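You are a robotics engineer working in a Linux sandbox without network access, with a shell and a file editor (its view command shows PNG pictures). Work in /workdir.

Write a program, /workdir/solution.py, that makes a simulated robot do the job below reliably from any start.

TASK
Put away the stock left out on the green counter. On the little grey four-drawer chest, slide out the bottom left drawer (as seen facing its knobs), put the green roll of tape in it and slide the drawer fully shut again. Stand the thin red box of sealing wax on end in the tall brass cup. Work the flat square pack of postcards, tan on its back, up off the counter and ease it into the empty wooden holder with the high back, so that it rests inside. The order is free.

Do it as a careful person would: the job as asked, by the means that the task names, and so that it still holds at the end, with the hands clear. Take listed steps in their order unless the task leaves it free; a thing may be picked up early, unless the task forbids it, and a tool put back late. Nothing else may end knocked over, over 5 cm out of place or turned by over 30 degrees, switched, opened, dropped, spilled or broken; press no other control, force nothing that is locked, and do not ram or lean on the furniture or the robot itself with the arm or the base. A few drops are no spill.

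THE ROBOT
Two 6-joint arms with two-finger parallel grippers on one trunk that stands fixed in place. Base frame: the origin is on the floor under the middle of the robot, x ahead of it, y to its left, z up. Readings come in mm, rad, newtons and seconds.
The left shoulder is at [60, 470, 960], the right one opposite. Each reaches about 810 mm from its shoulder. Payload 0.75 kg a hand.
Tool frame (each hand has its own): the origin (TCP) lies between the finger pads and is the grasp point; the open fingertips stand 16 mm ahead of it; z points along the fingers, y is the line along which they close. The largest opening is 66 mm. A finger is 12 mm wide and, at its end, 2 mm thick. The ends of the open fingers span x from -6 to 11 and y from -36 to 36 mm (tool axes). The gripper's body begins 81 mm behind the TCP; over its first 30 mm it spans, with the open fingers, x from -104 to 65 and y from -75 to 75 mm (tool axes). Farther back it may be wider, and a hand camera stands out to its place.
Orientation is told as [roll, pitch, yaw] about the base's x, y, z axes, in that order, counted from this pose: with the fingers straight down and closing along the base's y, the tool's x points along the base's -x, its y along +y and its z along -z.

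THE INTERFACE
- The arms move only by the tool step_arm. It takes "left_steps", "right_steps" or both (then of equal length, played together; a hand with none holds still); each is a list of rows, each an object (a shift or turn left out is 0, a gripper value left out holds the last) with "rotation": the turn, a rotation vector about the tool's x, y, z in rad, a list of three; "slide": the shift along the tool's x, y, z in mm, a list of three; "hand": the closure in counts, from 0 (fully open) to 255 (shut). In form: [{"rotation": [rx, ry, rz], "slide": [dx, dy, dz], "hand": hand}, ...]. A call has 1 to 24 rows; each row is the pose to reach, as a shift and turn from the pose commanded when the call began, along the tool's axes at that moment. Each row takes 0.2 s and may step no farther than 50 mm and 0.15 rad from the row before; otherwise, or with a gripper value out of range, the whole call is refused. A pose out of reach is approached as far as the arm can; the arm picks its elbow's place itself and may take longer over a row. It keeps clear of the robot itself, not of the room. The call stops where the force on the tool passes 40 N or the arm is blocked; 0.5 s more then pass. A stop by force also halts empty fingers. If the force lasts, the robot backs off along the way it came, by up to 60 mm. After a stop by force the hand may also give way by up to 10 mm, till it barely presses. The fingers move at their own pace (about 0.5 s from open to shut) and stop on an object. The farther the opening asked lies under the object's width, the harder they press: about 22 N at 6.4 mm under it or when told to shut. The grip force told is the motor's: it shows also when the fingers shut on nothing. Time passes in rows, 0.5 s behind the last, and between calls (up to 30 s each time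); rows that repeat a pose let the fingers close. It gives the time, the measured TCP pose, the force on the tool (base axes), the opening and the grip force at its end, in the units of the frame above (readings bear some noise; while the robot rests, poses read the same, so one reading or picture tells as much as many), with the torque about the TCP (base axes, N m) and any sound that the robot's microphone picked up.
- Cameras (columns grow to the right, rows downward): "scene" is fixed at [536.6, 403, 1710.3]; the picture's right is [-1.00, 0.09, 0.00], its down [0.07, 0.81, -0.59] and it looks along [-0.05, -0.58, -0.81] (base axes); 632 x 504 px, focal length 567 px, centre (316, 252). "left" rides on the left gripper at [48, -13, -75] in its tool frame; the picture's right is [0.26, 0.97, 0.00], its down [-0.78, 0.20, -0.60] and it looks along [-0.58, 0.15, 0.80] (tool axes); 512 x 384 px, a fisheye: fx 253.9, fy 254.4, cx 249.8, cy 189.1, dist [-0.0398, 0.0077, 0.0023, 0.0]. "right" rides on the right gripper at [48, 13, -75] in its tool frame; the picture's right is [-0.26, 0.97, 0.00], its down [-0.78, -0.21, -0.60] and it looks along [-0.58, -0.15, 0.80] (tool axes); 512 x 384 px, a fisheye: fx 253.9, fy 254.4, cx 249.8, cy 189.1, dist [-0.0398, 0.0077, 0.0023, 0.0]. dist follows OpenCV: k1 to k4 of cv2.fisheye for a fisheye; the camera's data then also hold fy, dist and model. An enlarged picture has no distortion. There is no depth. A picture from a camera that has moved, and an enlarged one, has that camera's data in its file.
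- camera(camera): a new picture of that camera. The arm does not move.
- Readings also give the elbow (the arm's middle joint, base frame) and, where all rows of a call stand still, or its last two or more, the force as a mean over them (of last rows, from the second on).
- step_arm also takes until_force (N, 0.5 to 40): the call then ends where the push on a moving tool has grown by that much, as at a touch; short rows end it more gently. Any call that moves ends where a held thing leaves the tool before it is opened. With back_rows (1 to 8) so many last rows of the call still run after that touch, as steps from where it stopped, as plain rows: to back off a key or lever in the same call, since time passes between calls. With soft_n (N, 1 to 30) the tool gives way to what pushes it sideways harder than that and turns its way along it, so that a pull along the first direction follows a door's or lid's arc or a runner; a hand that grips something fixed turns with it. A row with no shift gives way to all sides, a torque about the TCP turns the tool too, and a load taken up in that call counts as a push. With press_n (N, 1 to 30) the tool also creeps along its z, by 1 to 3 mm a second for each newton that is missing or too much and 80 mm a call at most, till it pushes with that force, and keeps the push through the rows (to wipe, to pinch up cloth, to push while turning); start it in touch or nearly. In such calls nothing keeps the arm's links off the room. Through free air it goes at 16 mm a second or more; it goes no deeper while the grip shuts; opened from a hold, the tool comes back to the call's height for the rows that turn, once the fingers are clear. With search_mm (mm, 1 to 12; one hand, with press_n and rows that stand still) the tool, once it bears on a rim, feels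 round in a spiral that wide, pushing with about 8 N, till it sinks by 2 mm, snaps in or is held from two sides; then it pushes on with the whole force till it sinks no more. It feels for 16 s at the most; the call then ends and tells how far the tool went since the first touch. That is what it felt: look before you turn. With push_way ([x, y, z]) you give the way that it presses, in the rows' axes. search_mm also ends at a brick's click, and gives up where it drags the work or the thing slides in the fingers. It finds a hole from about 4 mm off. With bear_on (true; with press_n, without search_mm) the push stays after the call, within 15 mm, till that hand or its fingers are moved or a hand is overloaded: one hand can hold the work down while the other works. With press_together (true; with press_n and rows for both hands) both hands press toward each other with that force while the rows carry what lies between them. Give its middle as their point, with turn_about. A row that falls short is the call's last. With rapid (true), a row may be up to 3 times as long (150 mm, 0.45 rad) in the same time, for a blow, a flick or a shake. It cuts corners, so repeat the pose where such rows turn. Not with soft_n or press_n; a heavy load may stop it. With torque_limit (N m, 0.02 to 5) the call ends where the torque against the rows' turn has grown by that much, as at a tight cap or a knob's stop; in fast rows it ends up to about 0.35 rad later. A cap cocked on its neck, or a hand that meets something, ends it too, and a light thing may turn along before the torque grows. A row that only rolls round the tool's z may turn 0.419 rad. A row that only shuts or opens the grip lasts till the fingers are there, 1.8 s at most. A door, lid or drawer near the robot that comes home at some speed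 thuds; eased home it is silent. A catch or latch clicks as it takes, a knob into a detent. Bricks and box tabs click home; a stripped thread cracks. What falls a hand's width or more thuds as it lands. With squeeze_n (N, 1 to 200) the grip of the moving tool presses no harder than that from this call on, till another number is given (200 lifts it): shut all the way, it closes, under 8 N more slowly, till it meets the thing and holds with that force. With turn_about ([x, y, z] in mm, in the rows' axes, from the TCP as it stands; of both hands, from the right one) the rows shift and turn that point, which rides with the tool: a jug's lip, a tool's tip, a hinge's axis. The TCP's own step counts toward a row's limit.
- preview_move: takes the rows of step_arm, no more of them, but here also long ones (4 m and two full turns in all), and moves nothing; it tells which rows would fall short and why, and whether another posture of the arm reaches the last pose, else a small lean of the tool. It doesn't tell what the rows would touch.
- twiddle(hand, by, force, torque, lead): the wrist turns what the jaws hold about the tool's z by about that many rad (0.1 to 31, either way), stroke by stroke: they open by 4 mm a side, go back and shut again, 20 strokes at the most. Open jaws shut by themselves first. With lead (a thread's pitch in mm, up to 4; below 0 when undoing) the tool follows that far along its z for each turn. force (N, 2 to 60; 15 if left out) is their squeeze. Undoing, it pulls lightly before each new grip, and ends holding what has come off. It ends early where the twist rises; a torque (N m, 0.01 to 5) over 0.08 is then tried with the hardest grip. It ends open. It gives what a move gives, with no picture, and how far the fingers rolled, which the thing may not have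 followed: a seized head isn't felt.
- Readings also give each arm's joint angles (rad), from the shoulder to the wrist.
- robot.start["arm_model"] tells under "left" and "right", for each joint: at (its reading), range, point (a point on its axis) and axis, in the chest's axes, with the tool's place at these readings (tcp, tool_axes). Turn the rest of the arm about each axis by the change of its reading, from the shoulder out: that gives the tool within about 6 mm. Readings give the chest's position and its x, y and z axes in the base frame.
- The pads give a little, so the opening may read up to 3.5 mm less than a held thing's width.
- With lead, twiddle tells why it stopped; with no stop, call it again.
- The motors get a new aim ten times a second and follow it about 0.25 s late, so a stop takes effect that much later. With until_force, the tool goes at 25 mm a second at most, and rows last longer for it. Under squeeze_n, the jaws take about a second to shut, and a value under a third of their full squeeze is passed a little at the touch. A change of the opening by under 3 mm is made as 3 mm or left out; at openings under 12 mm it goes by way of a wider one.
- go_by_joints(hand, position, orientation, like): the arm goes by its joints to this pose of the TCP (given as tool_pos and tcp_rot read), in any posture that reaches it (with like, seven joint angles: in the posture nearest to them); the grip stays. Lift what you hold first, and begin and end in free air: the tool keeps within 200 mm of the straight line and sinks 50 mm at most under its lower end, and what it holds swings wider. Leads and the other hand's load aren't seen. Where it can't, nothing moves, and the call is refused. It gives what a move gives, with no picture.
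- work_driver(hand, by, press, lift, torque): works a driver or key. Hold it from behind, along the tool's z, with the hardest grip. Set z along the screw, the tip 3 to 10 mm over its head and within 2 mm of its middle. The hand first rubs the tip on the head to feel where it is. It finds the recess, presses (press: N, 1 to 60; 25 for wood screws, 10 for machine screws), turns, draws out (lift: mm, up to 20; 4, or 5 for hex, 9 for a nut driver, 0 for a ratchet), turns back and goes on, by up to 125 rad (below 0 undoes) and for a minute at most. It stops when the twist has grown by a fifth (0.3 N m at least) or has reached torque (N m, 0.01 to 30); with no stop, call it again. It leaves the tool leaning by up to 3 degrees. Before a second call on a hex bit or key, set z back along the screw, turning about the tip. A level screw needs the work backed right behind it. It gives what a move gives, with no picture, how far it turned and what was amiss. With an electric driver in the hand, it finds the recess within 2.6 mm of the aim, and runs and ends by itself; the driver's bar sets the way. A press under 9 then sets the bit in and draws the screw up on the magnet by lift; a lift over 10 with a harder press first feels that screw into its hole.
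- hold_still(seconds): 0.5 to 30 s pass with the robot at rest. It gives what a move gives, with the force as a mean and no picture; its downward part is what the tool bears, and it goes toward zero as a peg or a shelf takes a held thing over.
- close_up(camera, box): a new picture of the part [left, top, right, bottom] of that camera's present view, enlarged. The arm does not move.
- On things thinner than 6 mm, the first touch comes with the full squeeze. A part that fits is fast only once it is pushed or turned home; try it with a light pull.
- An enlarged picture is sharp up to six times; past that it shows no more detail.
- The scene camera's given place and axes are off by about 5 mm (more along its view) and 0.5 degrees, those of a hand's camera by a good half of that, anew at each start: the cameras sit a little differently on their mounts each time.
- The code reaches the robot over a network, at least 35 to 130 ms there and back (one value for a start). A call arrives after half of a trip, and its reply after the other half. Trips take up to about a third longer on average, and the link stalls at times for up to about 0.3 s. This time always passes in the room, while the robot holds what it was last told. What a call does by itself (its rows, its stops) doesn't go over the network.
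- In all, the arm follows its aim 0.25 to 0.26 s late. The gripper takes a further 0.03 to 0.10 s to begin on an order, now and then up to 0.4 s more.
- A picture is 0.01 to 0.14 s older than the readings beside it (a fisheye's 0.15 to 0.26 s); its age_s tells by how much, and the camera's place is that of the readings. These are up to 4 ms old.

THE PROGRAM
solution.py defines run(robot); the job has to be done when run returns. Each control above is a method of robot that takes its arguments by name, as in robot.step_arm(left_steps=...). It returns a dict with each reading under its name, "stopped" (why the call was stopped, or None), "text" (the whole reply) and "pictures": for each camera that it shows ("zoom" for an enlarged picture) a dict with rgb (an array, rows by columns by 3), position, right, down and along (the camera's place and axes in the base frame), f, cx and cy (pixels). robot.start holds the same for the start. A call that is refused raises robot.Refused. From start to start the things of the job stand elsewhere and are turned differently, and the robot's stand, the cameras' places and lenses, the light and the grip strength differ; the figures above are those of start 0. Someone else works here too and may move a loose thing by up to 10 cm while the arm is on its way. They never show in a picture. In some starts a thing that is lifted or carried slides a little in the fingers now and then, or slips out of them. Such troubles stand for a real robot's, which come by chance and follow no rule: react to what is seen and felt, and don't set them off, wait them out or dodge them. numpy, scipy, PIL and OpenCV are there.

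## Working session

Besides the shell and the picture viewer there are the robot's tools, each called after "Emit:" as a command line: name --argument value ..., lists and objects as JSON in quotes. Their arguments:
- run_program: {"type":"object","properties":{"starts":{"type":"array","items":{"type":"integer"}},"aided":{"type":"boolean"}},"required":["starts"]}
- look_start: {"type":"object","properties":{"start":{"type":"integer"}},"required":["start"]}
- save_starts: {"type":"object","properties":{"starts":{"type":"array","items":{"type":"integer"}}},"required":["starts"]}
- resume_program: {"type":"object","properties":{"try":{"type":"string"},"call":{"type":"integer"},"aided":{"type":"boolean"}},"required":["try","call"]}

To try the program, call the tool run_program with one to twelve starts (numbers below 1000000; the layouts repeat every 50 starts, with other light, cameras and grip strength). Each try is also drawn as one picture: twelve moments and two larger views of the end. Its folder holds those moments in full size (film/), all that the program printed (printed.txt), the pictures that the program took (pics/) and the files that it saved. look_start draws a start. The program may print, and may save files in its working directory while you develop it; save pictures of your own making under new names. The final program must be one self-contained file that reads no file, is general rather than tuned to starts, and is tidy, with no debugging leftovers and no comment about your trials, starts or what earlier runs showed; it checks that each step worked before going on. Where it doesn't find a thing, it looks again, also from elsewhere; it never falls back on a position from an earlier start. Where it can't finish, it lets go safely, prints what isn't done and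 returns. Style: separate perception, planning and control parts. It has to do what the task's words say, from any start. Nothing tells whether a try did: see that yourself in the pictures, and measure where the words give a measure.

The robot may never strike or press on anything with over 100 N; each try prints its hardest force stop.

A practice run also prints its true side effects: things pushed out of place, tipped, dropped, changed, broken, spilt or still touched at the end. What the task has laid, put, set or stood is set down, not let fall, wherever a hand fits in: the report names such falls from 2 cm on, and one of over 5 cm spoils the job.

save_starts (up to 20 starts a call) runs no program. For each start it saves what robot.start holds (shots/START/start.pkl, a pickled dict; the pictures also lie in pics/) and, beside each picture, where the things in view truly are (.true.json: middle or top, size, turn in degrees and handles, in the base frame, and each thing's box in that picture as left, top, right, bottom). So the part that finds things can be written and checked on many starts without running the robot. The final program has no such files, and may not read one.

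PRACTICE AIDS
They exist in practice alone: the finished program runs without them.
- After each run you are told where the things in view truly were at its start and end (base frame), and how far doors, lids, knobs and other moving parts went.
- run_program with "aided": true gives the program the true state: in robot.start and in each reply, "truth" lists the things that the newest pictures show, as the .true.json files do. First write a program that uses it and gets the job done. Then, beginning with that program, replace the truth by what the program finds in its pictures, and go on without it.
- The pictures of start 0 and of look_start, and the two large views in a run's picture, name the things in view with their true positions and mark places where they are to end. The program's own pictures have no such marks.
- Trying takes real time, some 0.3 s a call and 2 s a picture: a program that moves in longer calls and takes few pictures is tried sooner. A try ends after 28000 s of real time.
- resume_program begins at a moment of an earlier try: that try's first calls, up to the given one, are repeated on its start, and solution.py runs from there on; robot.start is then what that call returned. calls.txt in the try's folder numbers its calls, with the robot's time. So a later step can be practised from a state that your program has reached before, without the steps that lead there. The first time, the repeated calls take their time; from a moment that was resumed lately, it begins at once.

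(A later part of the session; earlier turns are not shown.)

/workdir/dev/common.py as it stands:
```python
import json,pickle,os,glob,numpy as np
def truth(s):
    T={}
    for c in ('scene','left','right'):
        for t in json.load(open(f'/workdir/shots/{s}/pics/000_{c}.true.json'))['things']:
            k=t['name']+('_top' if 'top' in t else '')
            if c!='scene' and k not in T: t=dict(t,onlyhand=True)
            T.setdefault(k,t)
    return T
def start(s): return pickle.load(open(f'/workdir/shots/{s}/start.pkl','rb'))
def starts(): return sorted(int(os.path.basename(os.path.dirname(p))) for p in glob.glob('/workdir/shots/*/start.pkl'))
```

```bash
cd /workdir; cat dev/parts/p4_search.py; cat dev/dv.py; cat dev/rk.py; cat /tmp/t5.py
```

```text
# ======================================================================================================
# Perception: finding things anywhere on the counter
# ======================================================================================================

# Lowest and highest brightness, redness and blueness, counted from the counter's own.
COLOURS = {
    "chest": ((-1.1, 0.12, -0.2), (0.5, 0.5, 0.08)),
    "holder": ((-2.2, 0.5, -0.52), (0.15, 1.4, 0.08)),
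    "cup": ((-1.8, 0.05, -1.2), (0.1, 1.45, -0.27)),
    "pack": ((-0.5, 0.05, -0.35), (1.2, 1.15, 0.3)),
    "wax": ((-1.8, 0.7, -0.8), (0.3, 2.4, -0.15)),
    "tape": ((-1.2, 0.04, -0.3), (1.0, 0.55, 0.28)),
}
# The ways a thing can rest on the counter, the usual one first, each with the turns that tell apart.
POSTURES = {
    "chest": [(np.eye(4), range(-20, 21, 5))],
    "holder": [(np.eye(4), range(0, 360, 6))],
    "cup": [(np.eye(4), [0])],
    "pack": [(shift(z=PACK_HALF[2]), range(0, 180, 6))],
    "wax": [(shift(z=WAX_HALF[2]), range(0, 180, 6)), (shift(z=WAX_HALF[0]) @ spin(1, 90), range(0, 180, 6)),
            (shift(z=WAX_HALF[1]) @ spin(0, 90), range(0, 180, 15))],
    "tape": [(shift(z=TAPE_HALF), [0]), (shift(z=TAPE_OUTER) @ spin(0, 90), range(0, 180, 15))],
}
EVEN_SUPPORT = 0.33
ENOUGH_EVIDENCE = 0.12


def find_counter(belief, views, xs, ys):
    """Places the counter, which stands square in front of the robot, at the best of these spots for its corner."""
    spots = np.stack(grid(xs, ys, [COUNTER_TOP]), -1)
    scores, tiles = np.zeros(len(spots)), spots[:, 0] // 50 * 1000 + spots[:, 1] // 50
    for view, tile in itertools.product(views, np.unique(tiles)):
        group = spots[tiles == tile]
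        points, ways = own_outline(view, SHAPES["counter"], pose(group.mean(0)))
        pixels = view.project(points + (group - group.mean(0))[:, None])
        match = view.edge_match(pixels, view.normals(points, ways), 3)
        lengthwise = np.abs(ways[:, 1]) > 0.5
        shown = ~view.lookup(view.blind, pixels[:, lengthwise])
        scores[tiles == tile] += match[:, lengthwise].sum(1) / (shown.sum(1) + 20) + match[:, ~lengthwise].sum(1) / 50
    belief.put("counter", pose(spots[scores.argmax()]), [15, 15, 0.2, 0.001, 0.001, 0.01])


def relative_tones(belief, view):
    """The picture's tones less those of the bare counter in it, or None if hardly any of that shows."""
    top = carry(belief["counter"], np.stack(grid(np.arange(10, 400, 15), np.arange(100, 940, 15), [0.5]), -1))
    top = top[view.shows(top)]
    bare = top[uncovered(view, top, belief.places(), None)]
    tones = cv2.blur(view.tones, (3, 3))
    return tones - np.median(view.lookup(tones, view.project(bare)), axis=0) if len(bare) > 15 else None


class Search:
    """Weighs and seeks things in pictures taken at one time, by their colours and their edges."""

    def __init__(self, belief, views):
        self.belief, self.views = belief, views
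        self.tones = {view: relative_tones(belief, view) for view in views}

    def coloured(self, view, name):
        low, high = COLOURS[name]
        return ((self.tones[view] > low) & (self.tones[view] < high)).all(-1)

    def evidence(self, name):
        """Fits a thing to the pictures; above zero they speak for its pose, below zero against it."""
        total = 0.0
        for view in self.views:
            sighting = fit(self.belief, view, [name], reaches=(5, 2)).get(name)
            if sighting is None:
                continue
            merit = sighting.support
            if self.tones[view] is not None and name in COLOURS:
                points = carry(self.belief[name], SHAPES[name].paint)
                points = points[view.shows(points) & uncovered(view, points, self.belief.places(), name)]
                if len(points) > 2:
                    merit *= min(1, 0.3 + view.lookup(self.coloured(view, name), view.project(points)).mean())
            total += sighting.share * min(1, len(sighting.points) / 25) * (merit - EVEN_SUPPORT)
        return total

    def weigh(self, name, where=None):
        """The evidence for a thing's believed pose, or for another one; the belief stays as it is."""
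        before = self.belief.save()
        if where is not None:
            self.belief.put(name, where)
        outcome = self.evidence(name), self.belief[name]
        self.belief.restore(before)
        return outcome

    def seek(self, name, tumbled):
        """The best evidence for any resting pose of a thing, and that pose."""
        poses = [where for view in self.views if self.tones[view] is not None
                 for posture in POSTURES[name][:None if tumbled else 1]
                 for where in self._candidates(view, name, *posture)]
        return max((self.weigh(name, where) for where in poses), key=lambda outcome: outcome[0], default=(0.0, None))

    def _candidates(self, view, name, posture, yaws, count=3):
        view.pose = self.belief[view.camera + " camera"]
        spots = carry(self.belief["counter"], np.stack(grid(np.arange(0, 520, 4), np.arange(60, 940, 4), [0]), -1))
        hidden = view.blind.copy()
        others = {other: where for other, where in self.belief.places().items() if other != name}
        for other, where in others.items():
            if other != "counter":
                hidden |= view.silhouette(SHAPES[other], where)
        coloured = self.coloured(view, name) & ~hidden
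        probes = posture[:3, 3] + np.array([[-18, 0, 0], [0, 0, 0], [18, 0, 0]]) if name == "tape" else \
            carry(posture, SHAPES[name].paint.mean(0, keepdims=True))
        spots = spots[view.lookup(coloured, view.project(spots[:, None] + probes)).any(1)]
        for other, where in others.items():
            spots = spots[SHAPES[other].distance(carry(inverse(where), spots + 15 * Z)) > 6]
        found = [entry for yaw in yaws
                 for entry in self._score(view, SHAPES[name], spin(2, yaw) @ posture, spots, coloured, hidden)]
        chosen = []
        for _, where in sorted(found, key=lambda entry: -entry[0]):
            if len(chosen) < count and all(max(np.array(apart(where, other)) / (15, 0.3)) > 1 for other in chosen):
                chosen.append(where)
        return chosen

    @staticmethod
    def _score(view, shape, posture, spots, coloured, hidden):
        """The best spot for a posture, and its score, in each part of the counter that has the thing's colour."""
        pixels = view.project(spots[:, None] + carry(posture, shape.paint))
        share = view.lookup(coloured, pixels).mean(1) / np.maximum(1 - view.lookup(hidden, pixels).mean(1), 0.4)
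        spots, share = spots[share > 0.65], share[share > 0.65]
        tiles = spots[:, 0] // 80 * 1000 + spots[:, 1] // 80
        for tile in np.unique(tiles):
            group = spots[tiles == tile]
            middle = group.mean(0)
            points, ways = own_outline(view, shape, pose(middle) @ posture, spacing=7)
            match = view.edge_match(view.project(points + (group - middle)[:, None]), view.normals(points, ways),
                                    3.5 / view.pixel_size(middle))
            scores = match.mean(1) + 0.2 * share[tiles == tile]
            yield scores.max(), pose(group[scores.argmax()]) @ posture


class Eyes:
    """Takes pictures and keeps the belief in line with them."""

    def __init__(self, robot, belief):
        self.robot, self.belief = robot, belief
        self.tumbled, self.stowed = set(), set()

    def first_look(self):
        """Finds the counter and the things in the start's pictures and calibrates the hand cameras on the fingers."""
        belief, pictures = self.belief, self.robot.start["pictures"]
        for side in ARMS:
            best_fit(belief, View(side, pictures[side], belief), [side])
        views = [View(camera, pictures[camera], belief) for camera in ("scene", *ARMS)]
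        untouched = belief.save()
        find_counter(belief, views[:1], np.arange(150, 450, 5), np.arange(-900, -350, 5))
        self.take_in(views[:1], COLOURS)
        self.track(views[1:])
        x, y = belief["counter"][:2, 3]
        find_counter(belief, views, [x], y + np.arange(-150, 150, 3))
        places = belief.places()
        belief.restore(untouched)
        for name, where in places.items():
            belief.put(name, where)
        self.take_in(views, COLOURS)

    def look(self, *cameras, watch=(), closely=None):
        """Looks with the cameras, the scene camera enlarged on a point if one is given; see take_in."""
        return self.take_in([self.view(camera, closely) for camera in cameras], watch)

    def view(self, camera, closely=None):
        if camera != "scene" or closely is None:
            return View(camera, self.robot.camera(camera=camera)["pictures"][camera], self.belief)
        whole = View(camera, self.robot.start["pictures"][camera], self.belief)
        half = np.minimum(np.array([175, 140]) / whole.pixel_size(closely), whole.size / 2)
        middle = np.clip(whole.project(closely), half, whole.size - half)
        reply = self.robot.close_up(camera=camera, box=[int(edge) for edge in np.r_[middle - half, middle + half]])
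        return View(camera, reply["pictures"]["zoom"], self.belief)

    def track(self, views):
        """Fits all known things to each picture, leaving out those that it doesn't bear out; gives their names."""
        belief, doubtful = self.belief, set()
        for view in views:
            before = belief.save()
            parts = best_fit(belief, view, list(belief.places()))
            weak = {name for name, part in parts.items() if part.support < EVEN_SUPPORT}
            if weak:
                belief.restore(before)
                best_fit(belief, view, [name for name in parts if name not in weak])
            doubtful |= weak
        return doubtful

    def take_in(self, views, watch=()):
        """Updates the belief. Watched, doubtful and missing things are sought anew; gives the evidence for each."""
        belief, before = self.belief, self.belief.save()
        doubtful = self.track(views)
        search, evidence, changes = Search(belief, views), {}, {}
        for name in COLOURS:
            loose = name not in self.stowed and belief.ties.get(name, (None,))[0] is None
            if not loose or belief.knows(name) and name not in doubtful and name not in watch:
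                continue
            evidence[name] = search.weigh(name)[0] if belief.knows(name) else 0.0
            better, where = search.seek(name, name in self.tumbled)
            if better > max(ENOUGH_EVIDENCE, 1.15 * evidence[name] + 0.04):
                evidence[name], changes[name] = better, where
                belief.put(name, where)
            elif evidence[name] < -0.06:
                changes[name] = None
                belief.missing.add(name)
        if changes:
            belief.restore(before)
            for name, where in changes.items():
                if where is None:
                    belief.missing.add(name)
                else:
                    belief.put(name, where)
            self.track(views)
        return evidence


"""offline helpers"""
import sys,time,pickle; sys.path.insert(0,'/workdir/dev')
from sol import *
from common import truth,start,starts
from mont import mont,save
np.set_printoptions(precision=2,suppress=True,linewidth=170)
NAMES={'chest':('small drawer chest',90,0),'holder':('postcard box',0,0),'pack':('postcard pack',90,3.5),'wax':('sealing wax box',0,23),'cup':('brass cup',0,0),'tape':('washi tape roll',0,7.5)}
def true_poses(tr):
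    P={}
    for k,(n,a,z) in NAMES.items():
        t=tr.get(n) or tr.get(n+'_top')
        if t: c=t.get('centre',t.get('top')); P[k]=shift(c[0],c[1],860+z)@spin(2,t['yaw']+a)
    if 'chest' not in P and 'pack' in P: P['chest']=shift(*(P['pack'][:3,3]+[288,139,-3.5]).round(-1))
    c=P['chest'][:3,3]; P['counter']=shift(c[0]-320,c[1]-560,860); return P
def draw(belief,view,sc=1,names=None):
    im=cv2.resize(view.rgb,None,fx=sc,fy=sc,interpolation=cv2.INTER_CUBIC)
    names=names or belief.things()+([view.camera] if view.camera in ARMS else [])
    for p in sightings(belief,view,names):
        for u in (view.project(p.points)+.5)*sc-.5: cv2.circle(im,tuple(np.round(u).astype(int).tolist()),1,(255,255,0) if p.name in belief.missing else (255,0,255),-1)
    for c in cv2.findContours(view.blind.astype(np.uint8),cv2.RETR_LIST,cv2.CHAIN_APPROX_SIMPLE)[0]: cv2.polylines(im,[((c+.5)*sc).astype(np.int32)],True,(0,160,255),1)
    return im
def boxes(im,view,shape,where,sc=1,col=(255,255,0)):
    for lo,hi in shape.boxes:
        for a,b in Shape().block(lo,hi).lines:
            u=view.project(carry(where,np.linspace(a,b,12)))
            if np.abs(u).max()<3000: cv2.polylines(im,[np.round((u+.5)*sc-.5).astype(np.int32)],False,col,1)
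    a=np.linspace(0,6.283,40)
    for m,ri,r,z0,z1 in shape.tubes:
        for z in (z0,z1):
            u=view.project(carry(where,np.c_[m[0]+r*np.cos(a),m[1]+r*np.sin(a),z+0*a]))
            if np.abs(u).max()<3000: cv2.polylines(im,[np.round((u+.5)*sc-.5).astype(np.int32)],False,col,1)
    return im
import numpy as np, pickle
from scipy.spatial.transform import Rotation as Rot
R0=np.diag([-1.,1,-1])
def T_(R,p):
    T=np.eye(4); T[:3,:3]=R; T[:3,3]=p; return T
def inv(T): return T_(T[:3,:3].T,-T[:3,:3].T@T[:3,3])
def rv(v): return Rot.from_rotvec(v).as_matrix()
def log(R): return Rot.from_matrix(R).as_rotvec()
def read_pose(r,h): return T_(Rot.from_euler('xyz',r[h+'_tcp_rot']).as_matrix()@R0,r[h+'_tool_pos'])
def aim(heading,pitch,roll=0.):
    """fingers along heading, pitch below horizontal; roll 0 = bracket up (deg)"""
    return Rot.from_euler('ZY',[heading,pitch-90],degrees=True).as_matrix()@R0@rv([0,0,np.radians(roll)])
class Dev:
    def __init__(s,robot):
        s.robot=robot; s.r=robot.start; s.log=[]; s.truth={}; s.note(robot.start,'start')
    def note(s,r,tag):
        for t in r.get('truth') or []: s.truth[t['name']+('_top' if 'top' in t else '')]=t
        if 'left_tool_pos' in r: s.r=r
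        s.log.append(dict(tag=tag,r={k:v for k,v in s.r.items() if k not in('pictures','truth','text')},pics=r.get('pictures',{}),truth=r.get('truth'),text=r['text']))
        return r
    def pose(s,h): return read_pose(s.r,h)
    def rel(s,h,D,hand=None,step=30,turn=0.12,hold=0,**kw):
        v=log(D[:3,:3]); n=max(1,int(np.ceil(max(np.linalg.norm(D[:3,3])/step,np.linalg.norm(v)/turn))))
        if n>22:
            H=T_(rv(v/2),D[:3,3]/2); s.rel(h,H,hand,step,turn); return s.rel(h,inv(H)@D,hand,step,turn,hold,**kw)
        rows=[{'slide':(D[:3,3]*k/n).tolist(),'rotation':(v*k/n).tolist()} for k in range(1,n+1)]
        rows+=[dict(rows[-1]) for _ in range(hold)]
        if hand is not None:
            for q in rows: q['hand']=int(hand)
        r=s.note(s.robot.step_arm(**{h+'_steps':rows},**kw),'move')
        if r['stopped'] or 'out of reach' in r['text']: print('!',r['stopped'],[l for l in r['text'].split('\n') if 'reach' in l])
        return r
    def go(s,h,T,hand=None,it=2,**kw):
        for k in range(it):
            r=s.rel(h,inv(s.pose(h))@T,hand,**kw)
            if r['stopped']: break
        return r
    def grip(s,h,hand,**kw): return s.note(s.robot.step_arm(**{h+'_steps':[{'hand':int(hand)}]*3},**kw),'grip')
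    def pic(s,c,tag='pic'): return s.note(s.robot.camera(camera=c),tag)
    def zoom(s,c,box,tag='zoom'): return s.note(s.robot.close_up(camera=c,box=[int(b) for b in box]),tag)
    def szoom(s,P,rad,tag='szoom'):
        p=s.robot.start['pictures']['scene']; d=np.array(P)-p['position']; z=d@p['along']
        u=p['cx']+p['f']*(d@p['right'])/z; v=p['cy']+p['f']*(d@p['down'])/z; k=p['f']*rad/z
        return s.zoom('scene',[max(0,u-k*1.25),max(0,v-k),min(632,u+k*1.25),min(504,v+k)],tag)
    def dump(s): pickle.dump(s.log,open('log.pkl','wb'))

SIG={'right':1,'left':-1}
def rot(ax,a):
    a=np.asarray(a,float); c,s=np.cos(a),np.sin(a); R=np.zeros(a.shape+(3,3)); i,j=(ax+1)%3,(ax+2)%3
    R[...,ax,ax]=1; R[...,i,i]=c; R[...,j,j]=c; R[...,j,i]=s; R[...,i,j]=-s; return R
TOOL=np.array([[0,0,1],[0,1,0],[-1,0,0.]])
LO=np.array([-3.054,-1.815,0.035,-3.054,-1.83,-3.054]); HI=np.array([3.054,1.2217,3.106,3.054,2.199,3.054])
LT=199.8
def joints(r,h):
    q=np.array(r[h+'_joint angles'])[[0,1,3,4,5,6]]; q[[0,3,5]]*=SIG[h]; return q
def chain(q,h):
    q=np.asarray(q,float); S=np.array([60,-470.*SIG[h],960])
    A=rot(2,q[...,0]); U=A@rot(1,q[...,1]); E=S+U@[60,0,300.]
    F=U@rot(1,q[...,2]-np.pi/2); W=E+F@[300.,0,0]
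    F4=F@rot(0,q[...,3]); F5=F4@rot(1,q[...,4]); R=F5@rot(0,q[...,5])@TOOL
    return S,E,W,R,W+R[...,2]*LT,(A,U,F,F4,F5)
def fk(q,h):
    c=chain(q,h); return T_(c[3],c[4])
def jac(q,h):
    S,E,W,R,P,(A,U,F,F4,F5)=chain(q,h)
    ax=[A[:,2],A[:,1],A[:,1],F[:,0],F4[:,1],F5[:,0]]; pt=[S,S,E,W,W,W]
    return np.array([np.r_[np.cross(a,P-p),a] for a,p in zip(ax,pt)]).T
def ik(T,h,near=None):
    d=T[:3,3]-T[:3,2]*LT-[60,-470.*SIG[h],960]; r=np.hypot(d[0],d[1]); L1=np.hypot(60,300); D=np.hypot(r,d[2])
    c=(D*D-L1*L1-9e4)/(600*L1)
    if abs(c)>1: return None
    b=np.arccos(c); off=np.arctan2(60,300)
    q=np.zeros(6); q[0]=np.arctan2(d[1],d[0]); q[2]=b+off
    q[1]=np.arctan2(r,d[2])-np.arctan2(300*np.sin(b),L1+300*np.cos(b))-off
    G=(rot(2,q[0])@rot(1,q[1]+q[2]-np.pi/2)).T@T[:3,:3]@TOOL.T
    q[4]=np.arccos(np.clip(G[0,0],-1,1)); q[3]=np.arctan2(G[1,0],-G[2,0]); q[5]=np.arctan2(G[0,1],G[0,2])
    return q

def hand_spheres(gap,h):
    g=gap/2; S=[]
    for s in (1,-1):
        S+=[(2.5,s*(g+1),12,5),(2.5,s*(g+5),-5,10),(0,s*(g+9),-25,16),(14,s*(g+13),-48,17),(-14,s*(g+13),-48,17),(0,s*(g+12),-70,18)]
    S+=[(0,y,-97,26) for y in (-55,-28,0,28,55)]
    S+=[(-45,0,-115,20),(-82,0,-107,33),(50,13*SIG[h],-90,22),(0,0,-135,32),(0,0,-170,35),(0,0,-200,42)]
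    return np.array(S,float)
def spheres(q,h,gap=66):
    q=np.atleast_2d(q); S,E,W,R,P,_=chain(q,h); hs=hand_spheres(gap,h)
    C=[P[:,None]+np.einsum('nij,kj->nki',R,hs[:,:3])]; r=[hs[:,3]]
    t=np.linspace(0,0.85,7)[None,:,None]; C.append(E[:,None]*(1-t)+W[:,None]*t); r.append(np.array([50]+[38]*6))
    t=np.linspace(0.3,0.85,4)[None,:,None]; C.append(S*(1-t)+E[:,None]*t); r.append(np.full(4,42))
    return np.concatenate(C,1),np.concatenate(r)
def obstacles(tr,skip=()):
    ch=tr['small drawer chest']['centre']; o=np.array([ch[0],ch[1],860.]); O=[]
    for a,b in (((-255,378,0),(122,730,115)),((10,400,100),(115,700,215)),((-240,-520,300),(-80,-360,456)),((-30,-525,0),(138,-355,35)),((-100,-460,30),(138,-420,456)),((75,-210,0),(186,-150,270)),((120,-110,0),(200,-30,70)),((95,255,0),(145,305,57)),((-320,-580,-800),(230,800,0)),((235,-900,-100),(400,900,900))):
        a=np.array(a)+o; b=np.array(b)+o; O.append((T_(np.eye(3),(a+b)/2),(b-a)/2))
    O.append((T_(np.eye(3),[-20,0,783]),np.array([200,600,50.])))
    O.append((T_(np.eye(3),[-110,0,1200]),np.array([40,40,400.])))
    for k,half in (('small drawer chest',(78,52,68)),('washi tape roll',(22,22,8)),('sealing wax box',(7,54,23)),('brass cup',(43,43,50)),('postcard box',(63,53,41)),('postcard pack',(50,53,4))):
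        if k in skip or k not in tr: continue
        O.append((T_(rot(2,np.radians(tr[k]['yaw'])),tr[k]['centre']),np.array(half,float)))
    return O
def clearance(q,h,O,gap=66,other=None):
    C,r=spheres(q,h,gap); d=np.full(len(C),1e9)
    for T,half in O:
        e=np.abs((C-T[:3,3])@T[:3,:3])-half
        d=np.minimum(d,(np.linalg.norm(np.maximum(e,0),axis=-1)+np.minimum(e.max(-1),0)-r).min(1))
    if other is not None:
        C2,r2=other; d=np.minimum(d,(np.linalg.norm(C[:,:,None]-C2[0][None,None],axis=-1)-r[:,None]-r2).min((1,2)))
    return d
def inlim(q,m=0.06): return q is not None and (q>LO+m).all() and (q<HI-m).all() and q[2]>0.45 and q[4]>0.25
def plan(q0,q1,h,O,other,need=30,rng=np.random.default_rng(0)):
    def line(a,b): return np.linspace(a,b,max(2,int(np.abs(b-a).max()/0.04)+2))
    need=min(need,clearance(np.array([q0,q1]),h,O,other=other).min()-3)
    def ok(a,b): return clearance(line(a,b),h,O,other=other).min()>need
    if ok(q0,q1): return [q1]
    for k in range(400):
        v=q0+(q1-q0)*rng.uniform(0,1)+rng.normal(size=6)*0.3+[0,-0.3,0,0,0,0]
        if inlim(v) and ok(q0,v) and ok(v,q1): return [v,q1]
class Dev2(Dev):
    def __init__(s,robot):
        s.C={}; super().__init__(robot)
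    def note(s,r,tag):
        super().note(r,tag); s.log[-1]['C']={k:v.copy() for k,v in s.C.items()}; return r
    def sync(s,h,T=None):
        T=s.pose(h) if T is None else T
        s.C[h]=T
        return s.note(s.robot.go_by_joints(hand=h,position=T[:3,3].tolist(),orientation=Rot.from_matrix(T[:3,:3]@R0).as_euler('xyz').tolist(),like=s.r[h+'_joint angles']),'sync')
    def send(s,h,Ts,hand=None,tag='move',**kw):
        for i in range(0,len(Ts),24):
            Ci=inv(s.C[h]); rows=[]
            for T in Ts[i:i+24]:
                D=Ci@T; rows.append({'slide':D[:3,3].tolist(),'rotation':log(D[:3,:3]).tolist()})
                if hand is not None: rows[-1]['hand']=int(hand)
            s.C[h]=Ts[i:i+24][-1]
            r=s.note(s.robot.step_arm(**{h+'_steps':rows},**kw),tag)
            if r['stopped'] or 'out of reach' in r['text']: print('!',r['stopped'],[l for l in r['text'].split('\n') if 'reach' in l]); break
        return r
    def jmove(s,h,qs,hold=0,step=35,**kw):
        Ts=[]; a=ik(s.C[h],h)
        for b in qs:
            Q=np.linspace(a,b,50); c=chain(Q,h)
            dl=np.maximum(np.linalg.norm(np.diff(c[4],axis=0),axis=1)/step,np.linalg.norm(Rot.from_matrix(c[3][:-1].transpose(0,2,1)@c[3][1:]).as_rotvec(),axis=1)/0.13)
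            n=max(1,int(np.ceil(dl.max()*49)))
            Ts+=[fk(a+(b-a)*k/n,h) for k in range(1,n+1)]; a=b
        return s.send(h,Ts+[Ts[-1]]*hold,**kw)
    def travel(s,h,q,skip=(),**kw):
        o='left' if h=='right' else 'right'
        p=plan(joints(s.r,h),q,h,obstacles(s.truth,skip),spheres(joints(s.r,o),o))
        if p is None: return None
        return s.jmove(h,p,**kw)
from dv import *
import types
SYM={'wax':180,'pack':90,'holder':360,'chest':360,'counter':360}
def err(k,A,B):
    d=A[:3,3]-B[:3,3]; a=(azimuth(A[:3,1])-azimuth(B[:3,1])); m=SYM.get(k); a=(a+m/2)%m-m/2 if m else 0
    return length(d),a
ss=[int(a) for a in sys.argv[1:]] or starts()
for s in ss:
    t0=time.time(); st=start(s); b=Belief(st); P=true_poses(truth(s)); E=Eyes(types.SimpleNamespace(start=st),b); ev=[]
    ti=E.take_in; E.take_in=lambda *a: ev.append(ti(*a))
    E.first_look()
    bad=[]
    for k in ['counter']+list(COLOURS):
        if not b.knows(k): bad.append(k+' MISSING')
        elif k in P:
            e=err(k,b[k],P[k])
            if e[0]>14 or abs(e[1])>4: bad.append(f'{k} WRONG {e[0]:.0f} {e[1]:.0f}')
    print(s,f'{time.time()-t0:.1f}s',*[f'{k[0]}{v:.2f}' for k,v in ev[-1].items()],bad or '')
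```

```bash
cd /workdir; ls start0/pics runs runs/*/ | head -80; cat dev/common.py dev/mont.py dev/mf.py dev/py; cat shots/0/pics/000_scene.true.json | head -c 2500
```

```text
runs:
004_start0
005_start8
006_start14
006_start8
007_start8

runs/004_start0/:
calls.txt
film
film.png
pics
printed.txt
solution.py

runs/005_start8/:
calls.txt
film
film.png
log.pkl
pics
printed.txt
solution.py

runs/006_start14/:
calls.txt
film
film.png
log.pkl
pics
printed.txt
solution.py

runs/006_start8/:
calls.txt
film
film.png
log.pkl
pics
printed.txt
solution.py

runs/007_start8/:
calls.txt
film
film.png
log.pkl
out.txt
pics
printed.txt
solution.py

start0/pics:
000_left.json
000_left.png
000_right.json
000_right.png
000_scene.json
000_scene.png
import json,pickle,os,glob,numpy as np
def truth(s):
    T={}
    for c in ('scene','left','right'):
        for t in json.load(open(f'/workdir/shots/{s}/pics/000_{c}.true.json'))['things']:
            k=t['name']+('_top' if 'top' in t else '')
            if c!='scene' and k not in T: t=dict(t,onlyhand=True)
            T.setdefault(k,t)
    return T
def start(s): return pickle.load(open(f'/workdir/shots/{s}/start.pkl','rb'))
def starts(): return sorted(int(os.path.basename(os.path.dirname(p))) for p in glob.glob('/workdir/shots/*/start.pkl'))
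from common import *
import cv2,sys
def mont(ims,cols,labels=None):
    h=max(i.shape[0] for i in ims); w=max(i.shape[1] for i in ims)
    rows=(len(ims)+cols-1)//cols
    M=np.zeros((rows*h,cols*w,3),np.uint8)
    for k,i in enumerate(ims):
        if i.ndim==2: i=np.dstack([i]*3)
        i=np.ascontiguousarray(i).copy()
        if labels: cv2.putText(i,str(labels[k]),(4,16),0,0.55,(255,255,0),2)
        M[k//cols*h:k//cols*h+i.shape[0],k%cols*w:k%cols*w+i.shape[1]]=i
    return M
def save(p,rgb): cv2.imwrite(p,np.ascontiguousarray(rgb[...,::-1]))
if __name__=='__main__':
    cam=sys.argv[1]; ss=[int(a) for a in sys.argv[3:]]
    save(sys.argv[2],mont([start(s)['pictures'][cam]['rgb'] for s in ss],3,ss))
import sys,cv2
from mont import *
out=sys.argv[1]; cols=int(sys.argv[2]); sc=float(sys.argv[3])
ims=[cv2.imread(p)[...,::-1] for p in sys.argv[4:]]
ims=[cv2.resize(i,None,fx=sc,fy=sc,interpolation=cv2.INTER_AREA if sc<1 else cv2.INTER_CUBIC) for i in ims]
save(out,mont(ims,cols,[os.path.basename(p)[:-4] for p in sys.argv[4:]]))
#!/bin/bash
PYTHONPATH=$PYTHONPATH:/workdir/dev OMP_NUM_THREADS=1 OPENBLAS_NUM_THREADS=1 python3 "$@" 2>&1 | sed -u 's/np.float[0-9]*(\([^)]*\))/\1/g'
{"time_s": 0.0, "things": [{"name": "third small drawer", "centre": [647.0, -32.0, 888.0], "handles": [[604.0, -32.0, 895.0]], "moves": "slides", "axis": [-1.0, 0.0, 0.0], "now": 0.0, "shut_open": [0.0, 50.0], "box": [238, 311, 249, 364]}, {"name": "washi tape roll", "centre": [402.0, 2.0, 867.0], "size": [44.0, 42.0, 15.0], "yaw": -132.0, "tilt": 0, "foot_top_z": [860.0, 875.0], "box": [360, 338, 388, 367]}, {"name": "third small drawer tray", "top": [647.0, -32.0, 868.0], "size": [60.0, 56.0], "yaw": -90.0}, {"name": "sealing wax box", "centre": [466.0, 113.0, 883.0], "size": [14.0, 108.0, 46.0],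 "yaw": -99.0, "tilt": 0, "foot_top_z": [860.0, 906.0], "box": [307, 408, 382, 432]}, {"name": "brass cup", "top": [709.0, 109.0, 864.0], "size": [60.0, 60.0], "yaw": 98.0}, {"name": "postcard pack", "centre": [362.0, -209.0, 863.0], "size": [100.0, 7.0, 105.0], "yaw": -90.0, "tilt": 90, "foot_top_z": [860.0, 867.0], "box": [345, 224, 410, 274]}, {"name": "postcard box", "top": [631.0, -246.0, 865.0], "size": [110.0, 90.0], "yaw": -29.0}, {"name": "second small drawer", "centre": [647.0, -108.0, 953.0], "handles": [[604.0, -108.0, 960.0]], "moves": "slides", "axis": [-1.0, 0.0, 0.0], "now": 0.0, "shut_open": [0.0, 50.0], "box": [233, 250, 244, 303]}, {"name": "first small drawer", "centre": [647.0, -32.0, 953.0], "handles": [[604.0, -32.0, 960.0]], "moves": "slides", "axis": [-1.0, 0.0, 0.0], "now": 0.0, "shut_open": [0.0, 50.0], "box": [233, 288, 245, 343]}, {"name": "small drawer chest", "centre": [650.0, -70.0, 927.0], "size": [156.0, 72.0, 135.0], "yaw": -90.0, "tilt": 0, "foot_top_z": [860.0, 995.0], "box": [182, 242, 243, 374]}, {"name": "postcard box", "centre": [631.0, -246.0, 901.0], "size": [125.0, 105.0, 82.0], "yaw": -29.0, "tilt": 0, "foot_top_z": [860.0, 942.0], "box": [179, 205, 273, 277]}, {"name": "fourth small drawer", "centre": [647.0, -108.0, 888.0], "handles": [[604.0, -108.0, 895.0]], "moves": "slides", "axis": [-1.0, 0.0, 0.0], "now": 0.0, "shut_open": [0.0, 50.0], "box": [237, 271, 248, 322]}, {"name": "add key", "centre": [593.0, 347.0, 965.0], "handles": [[593.0, 347.0, 969.0]], "moves": "slides", "axis": [0.0, 0.0, -1.0], "now": -0.0, "shut_open": [0.0, 3.0]}]}
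```

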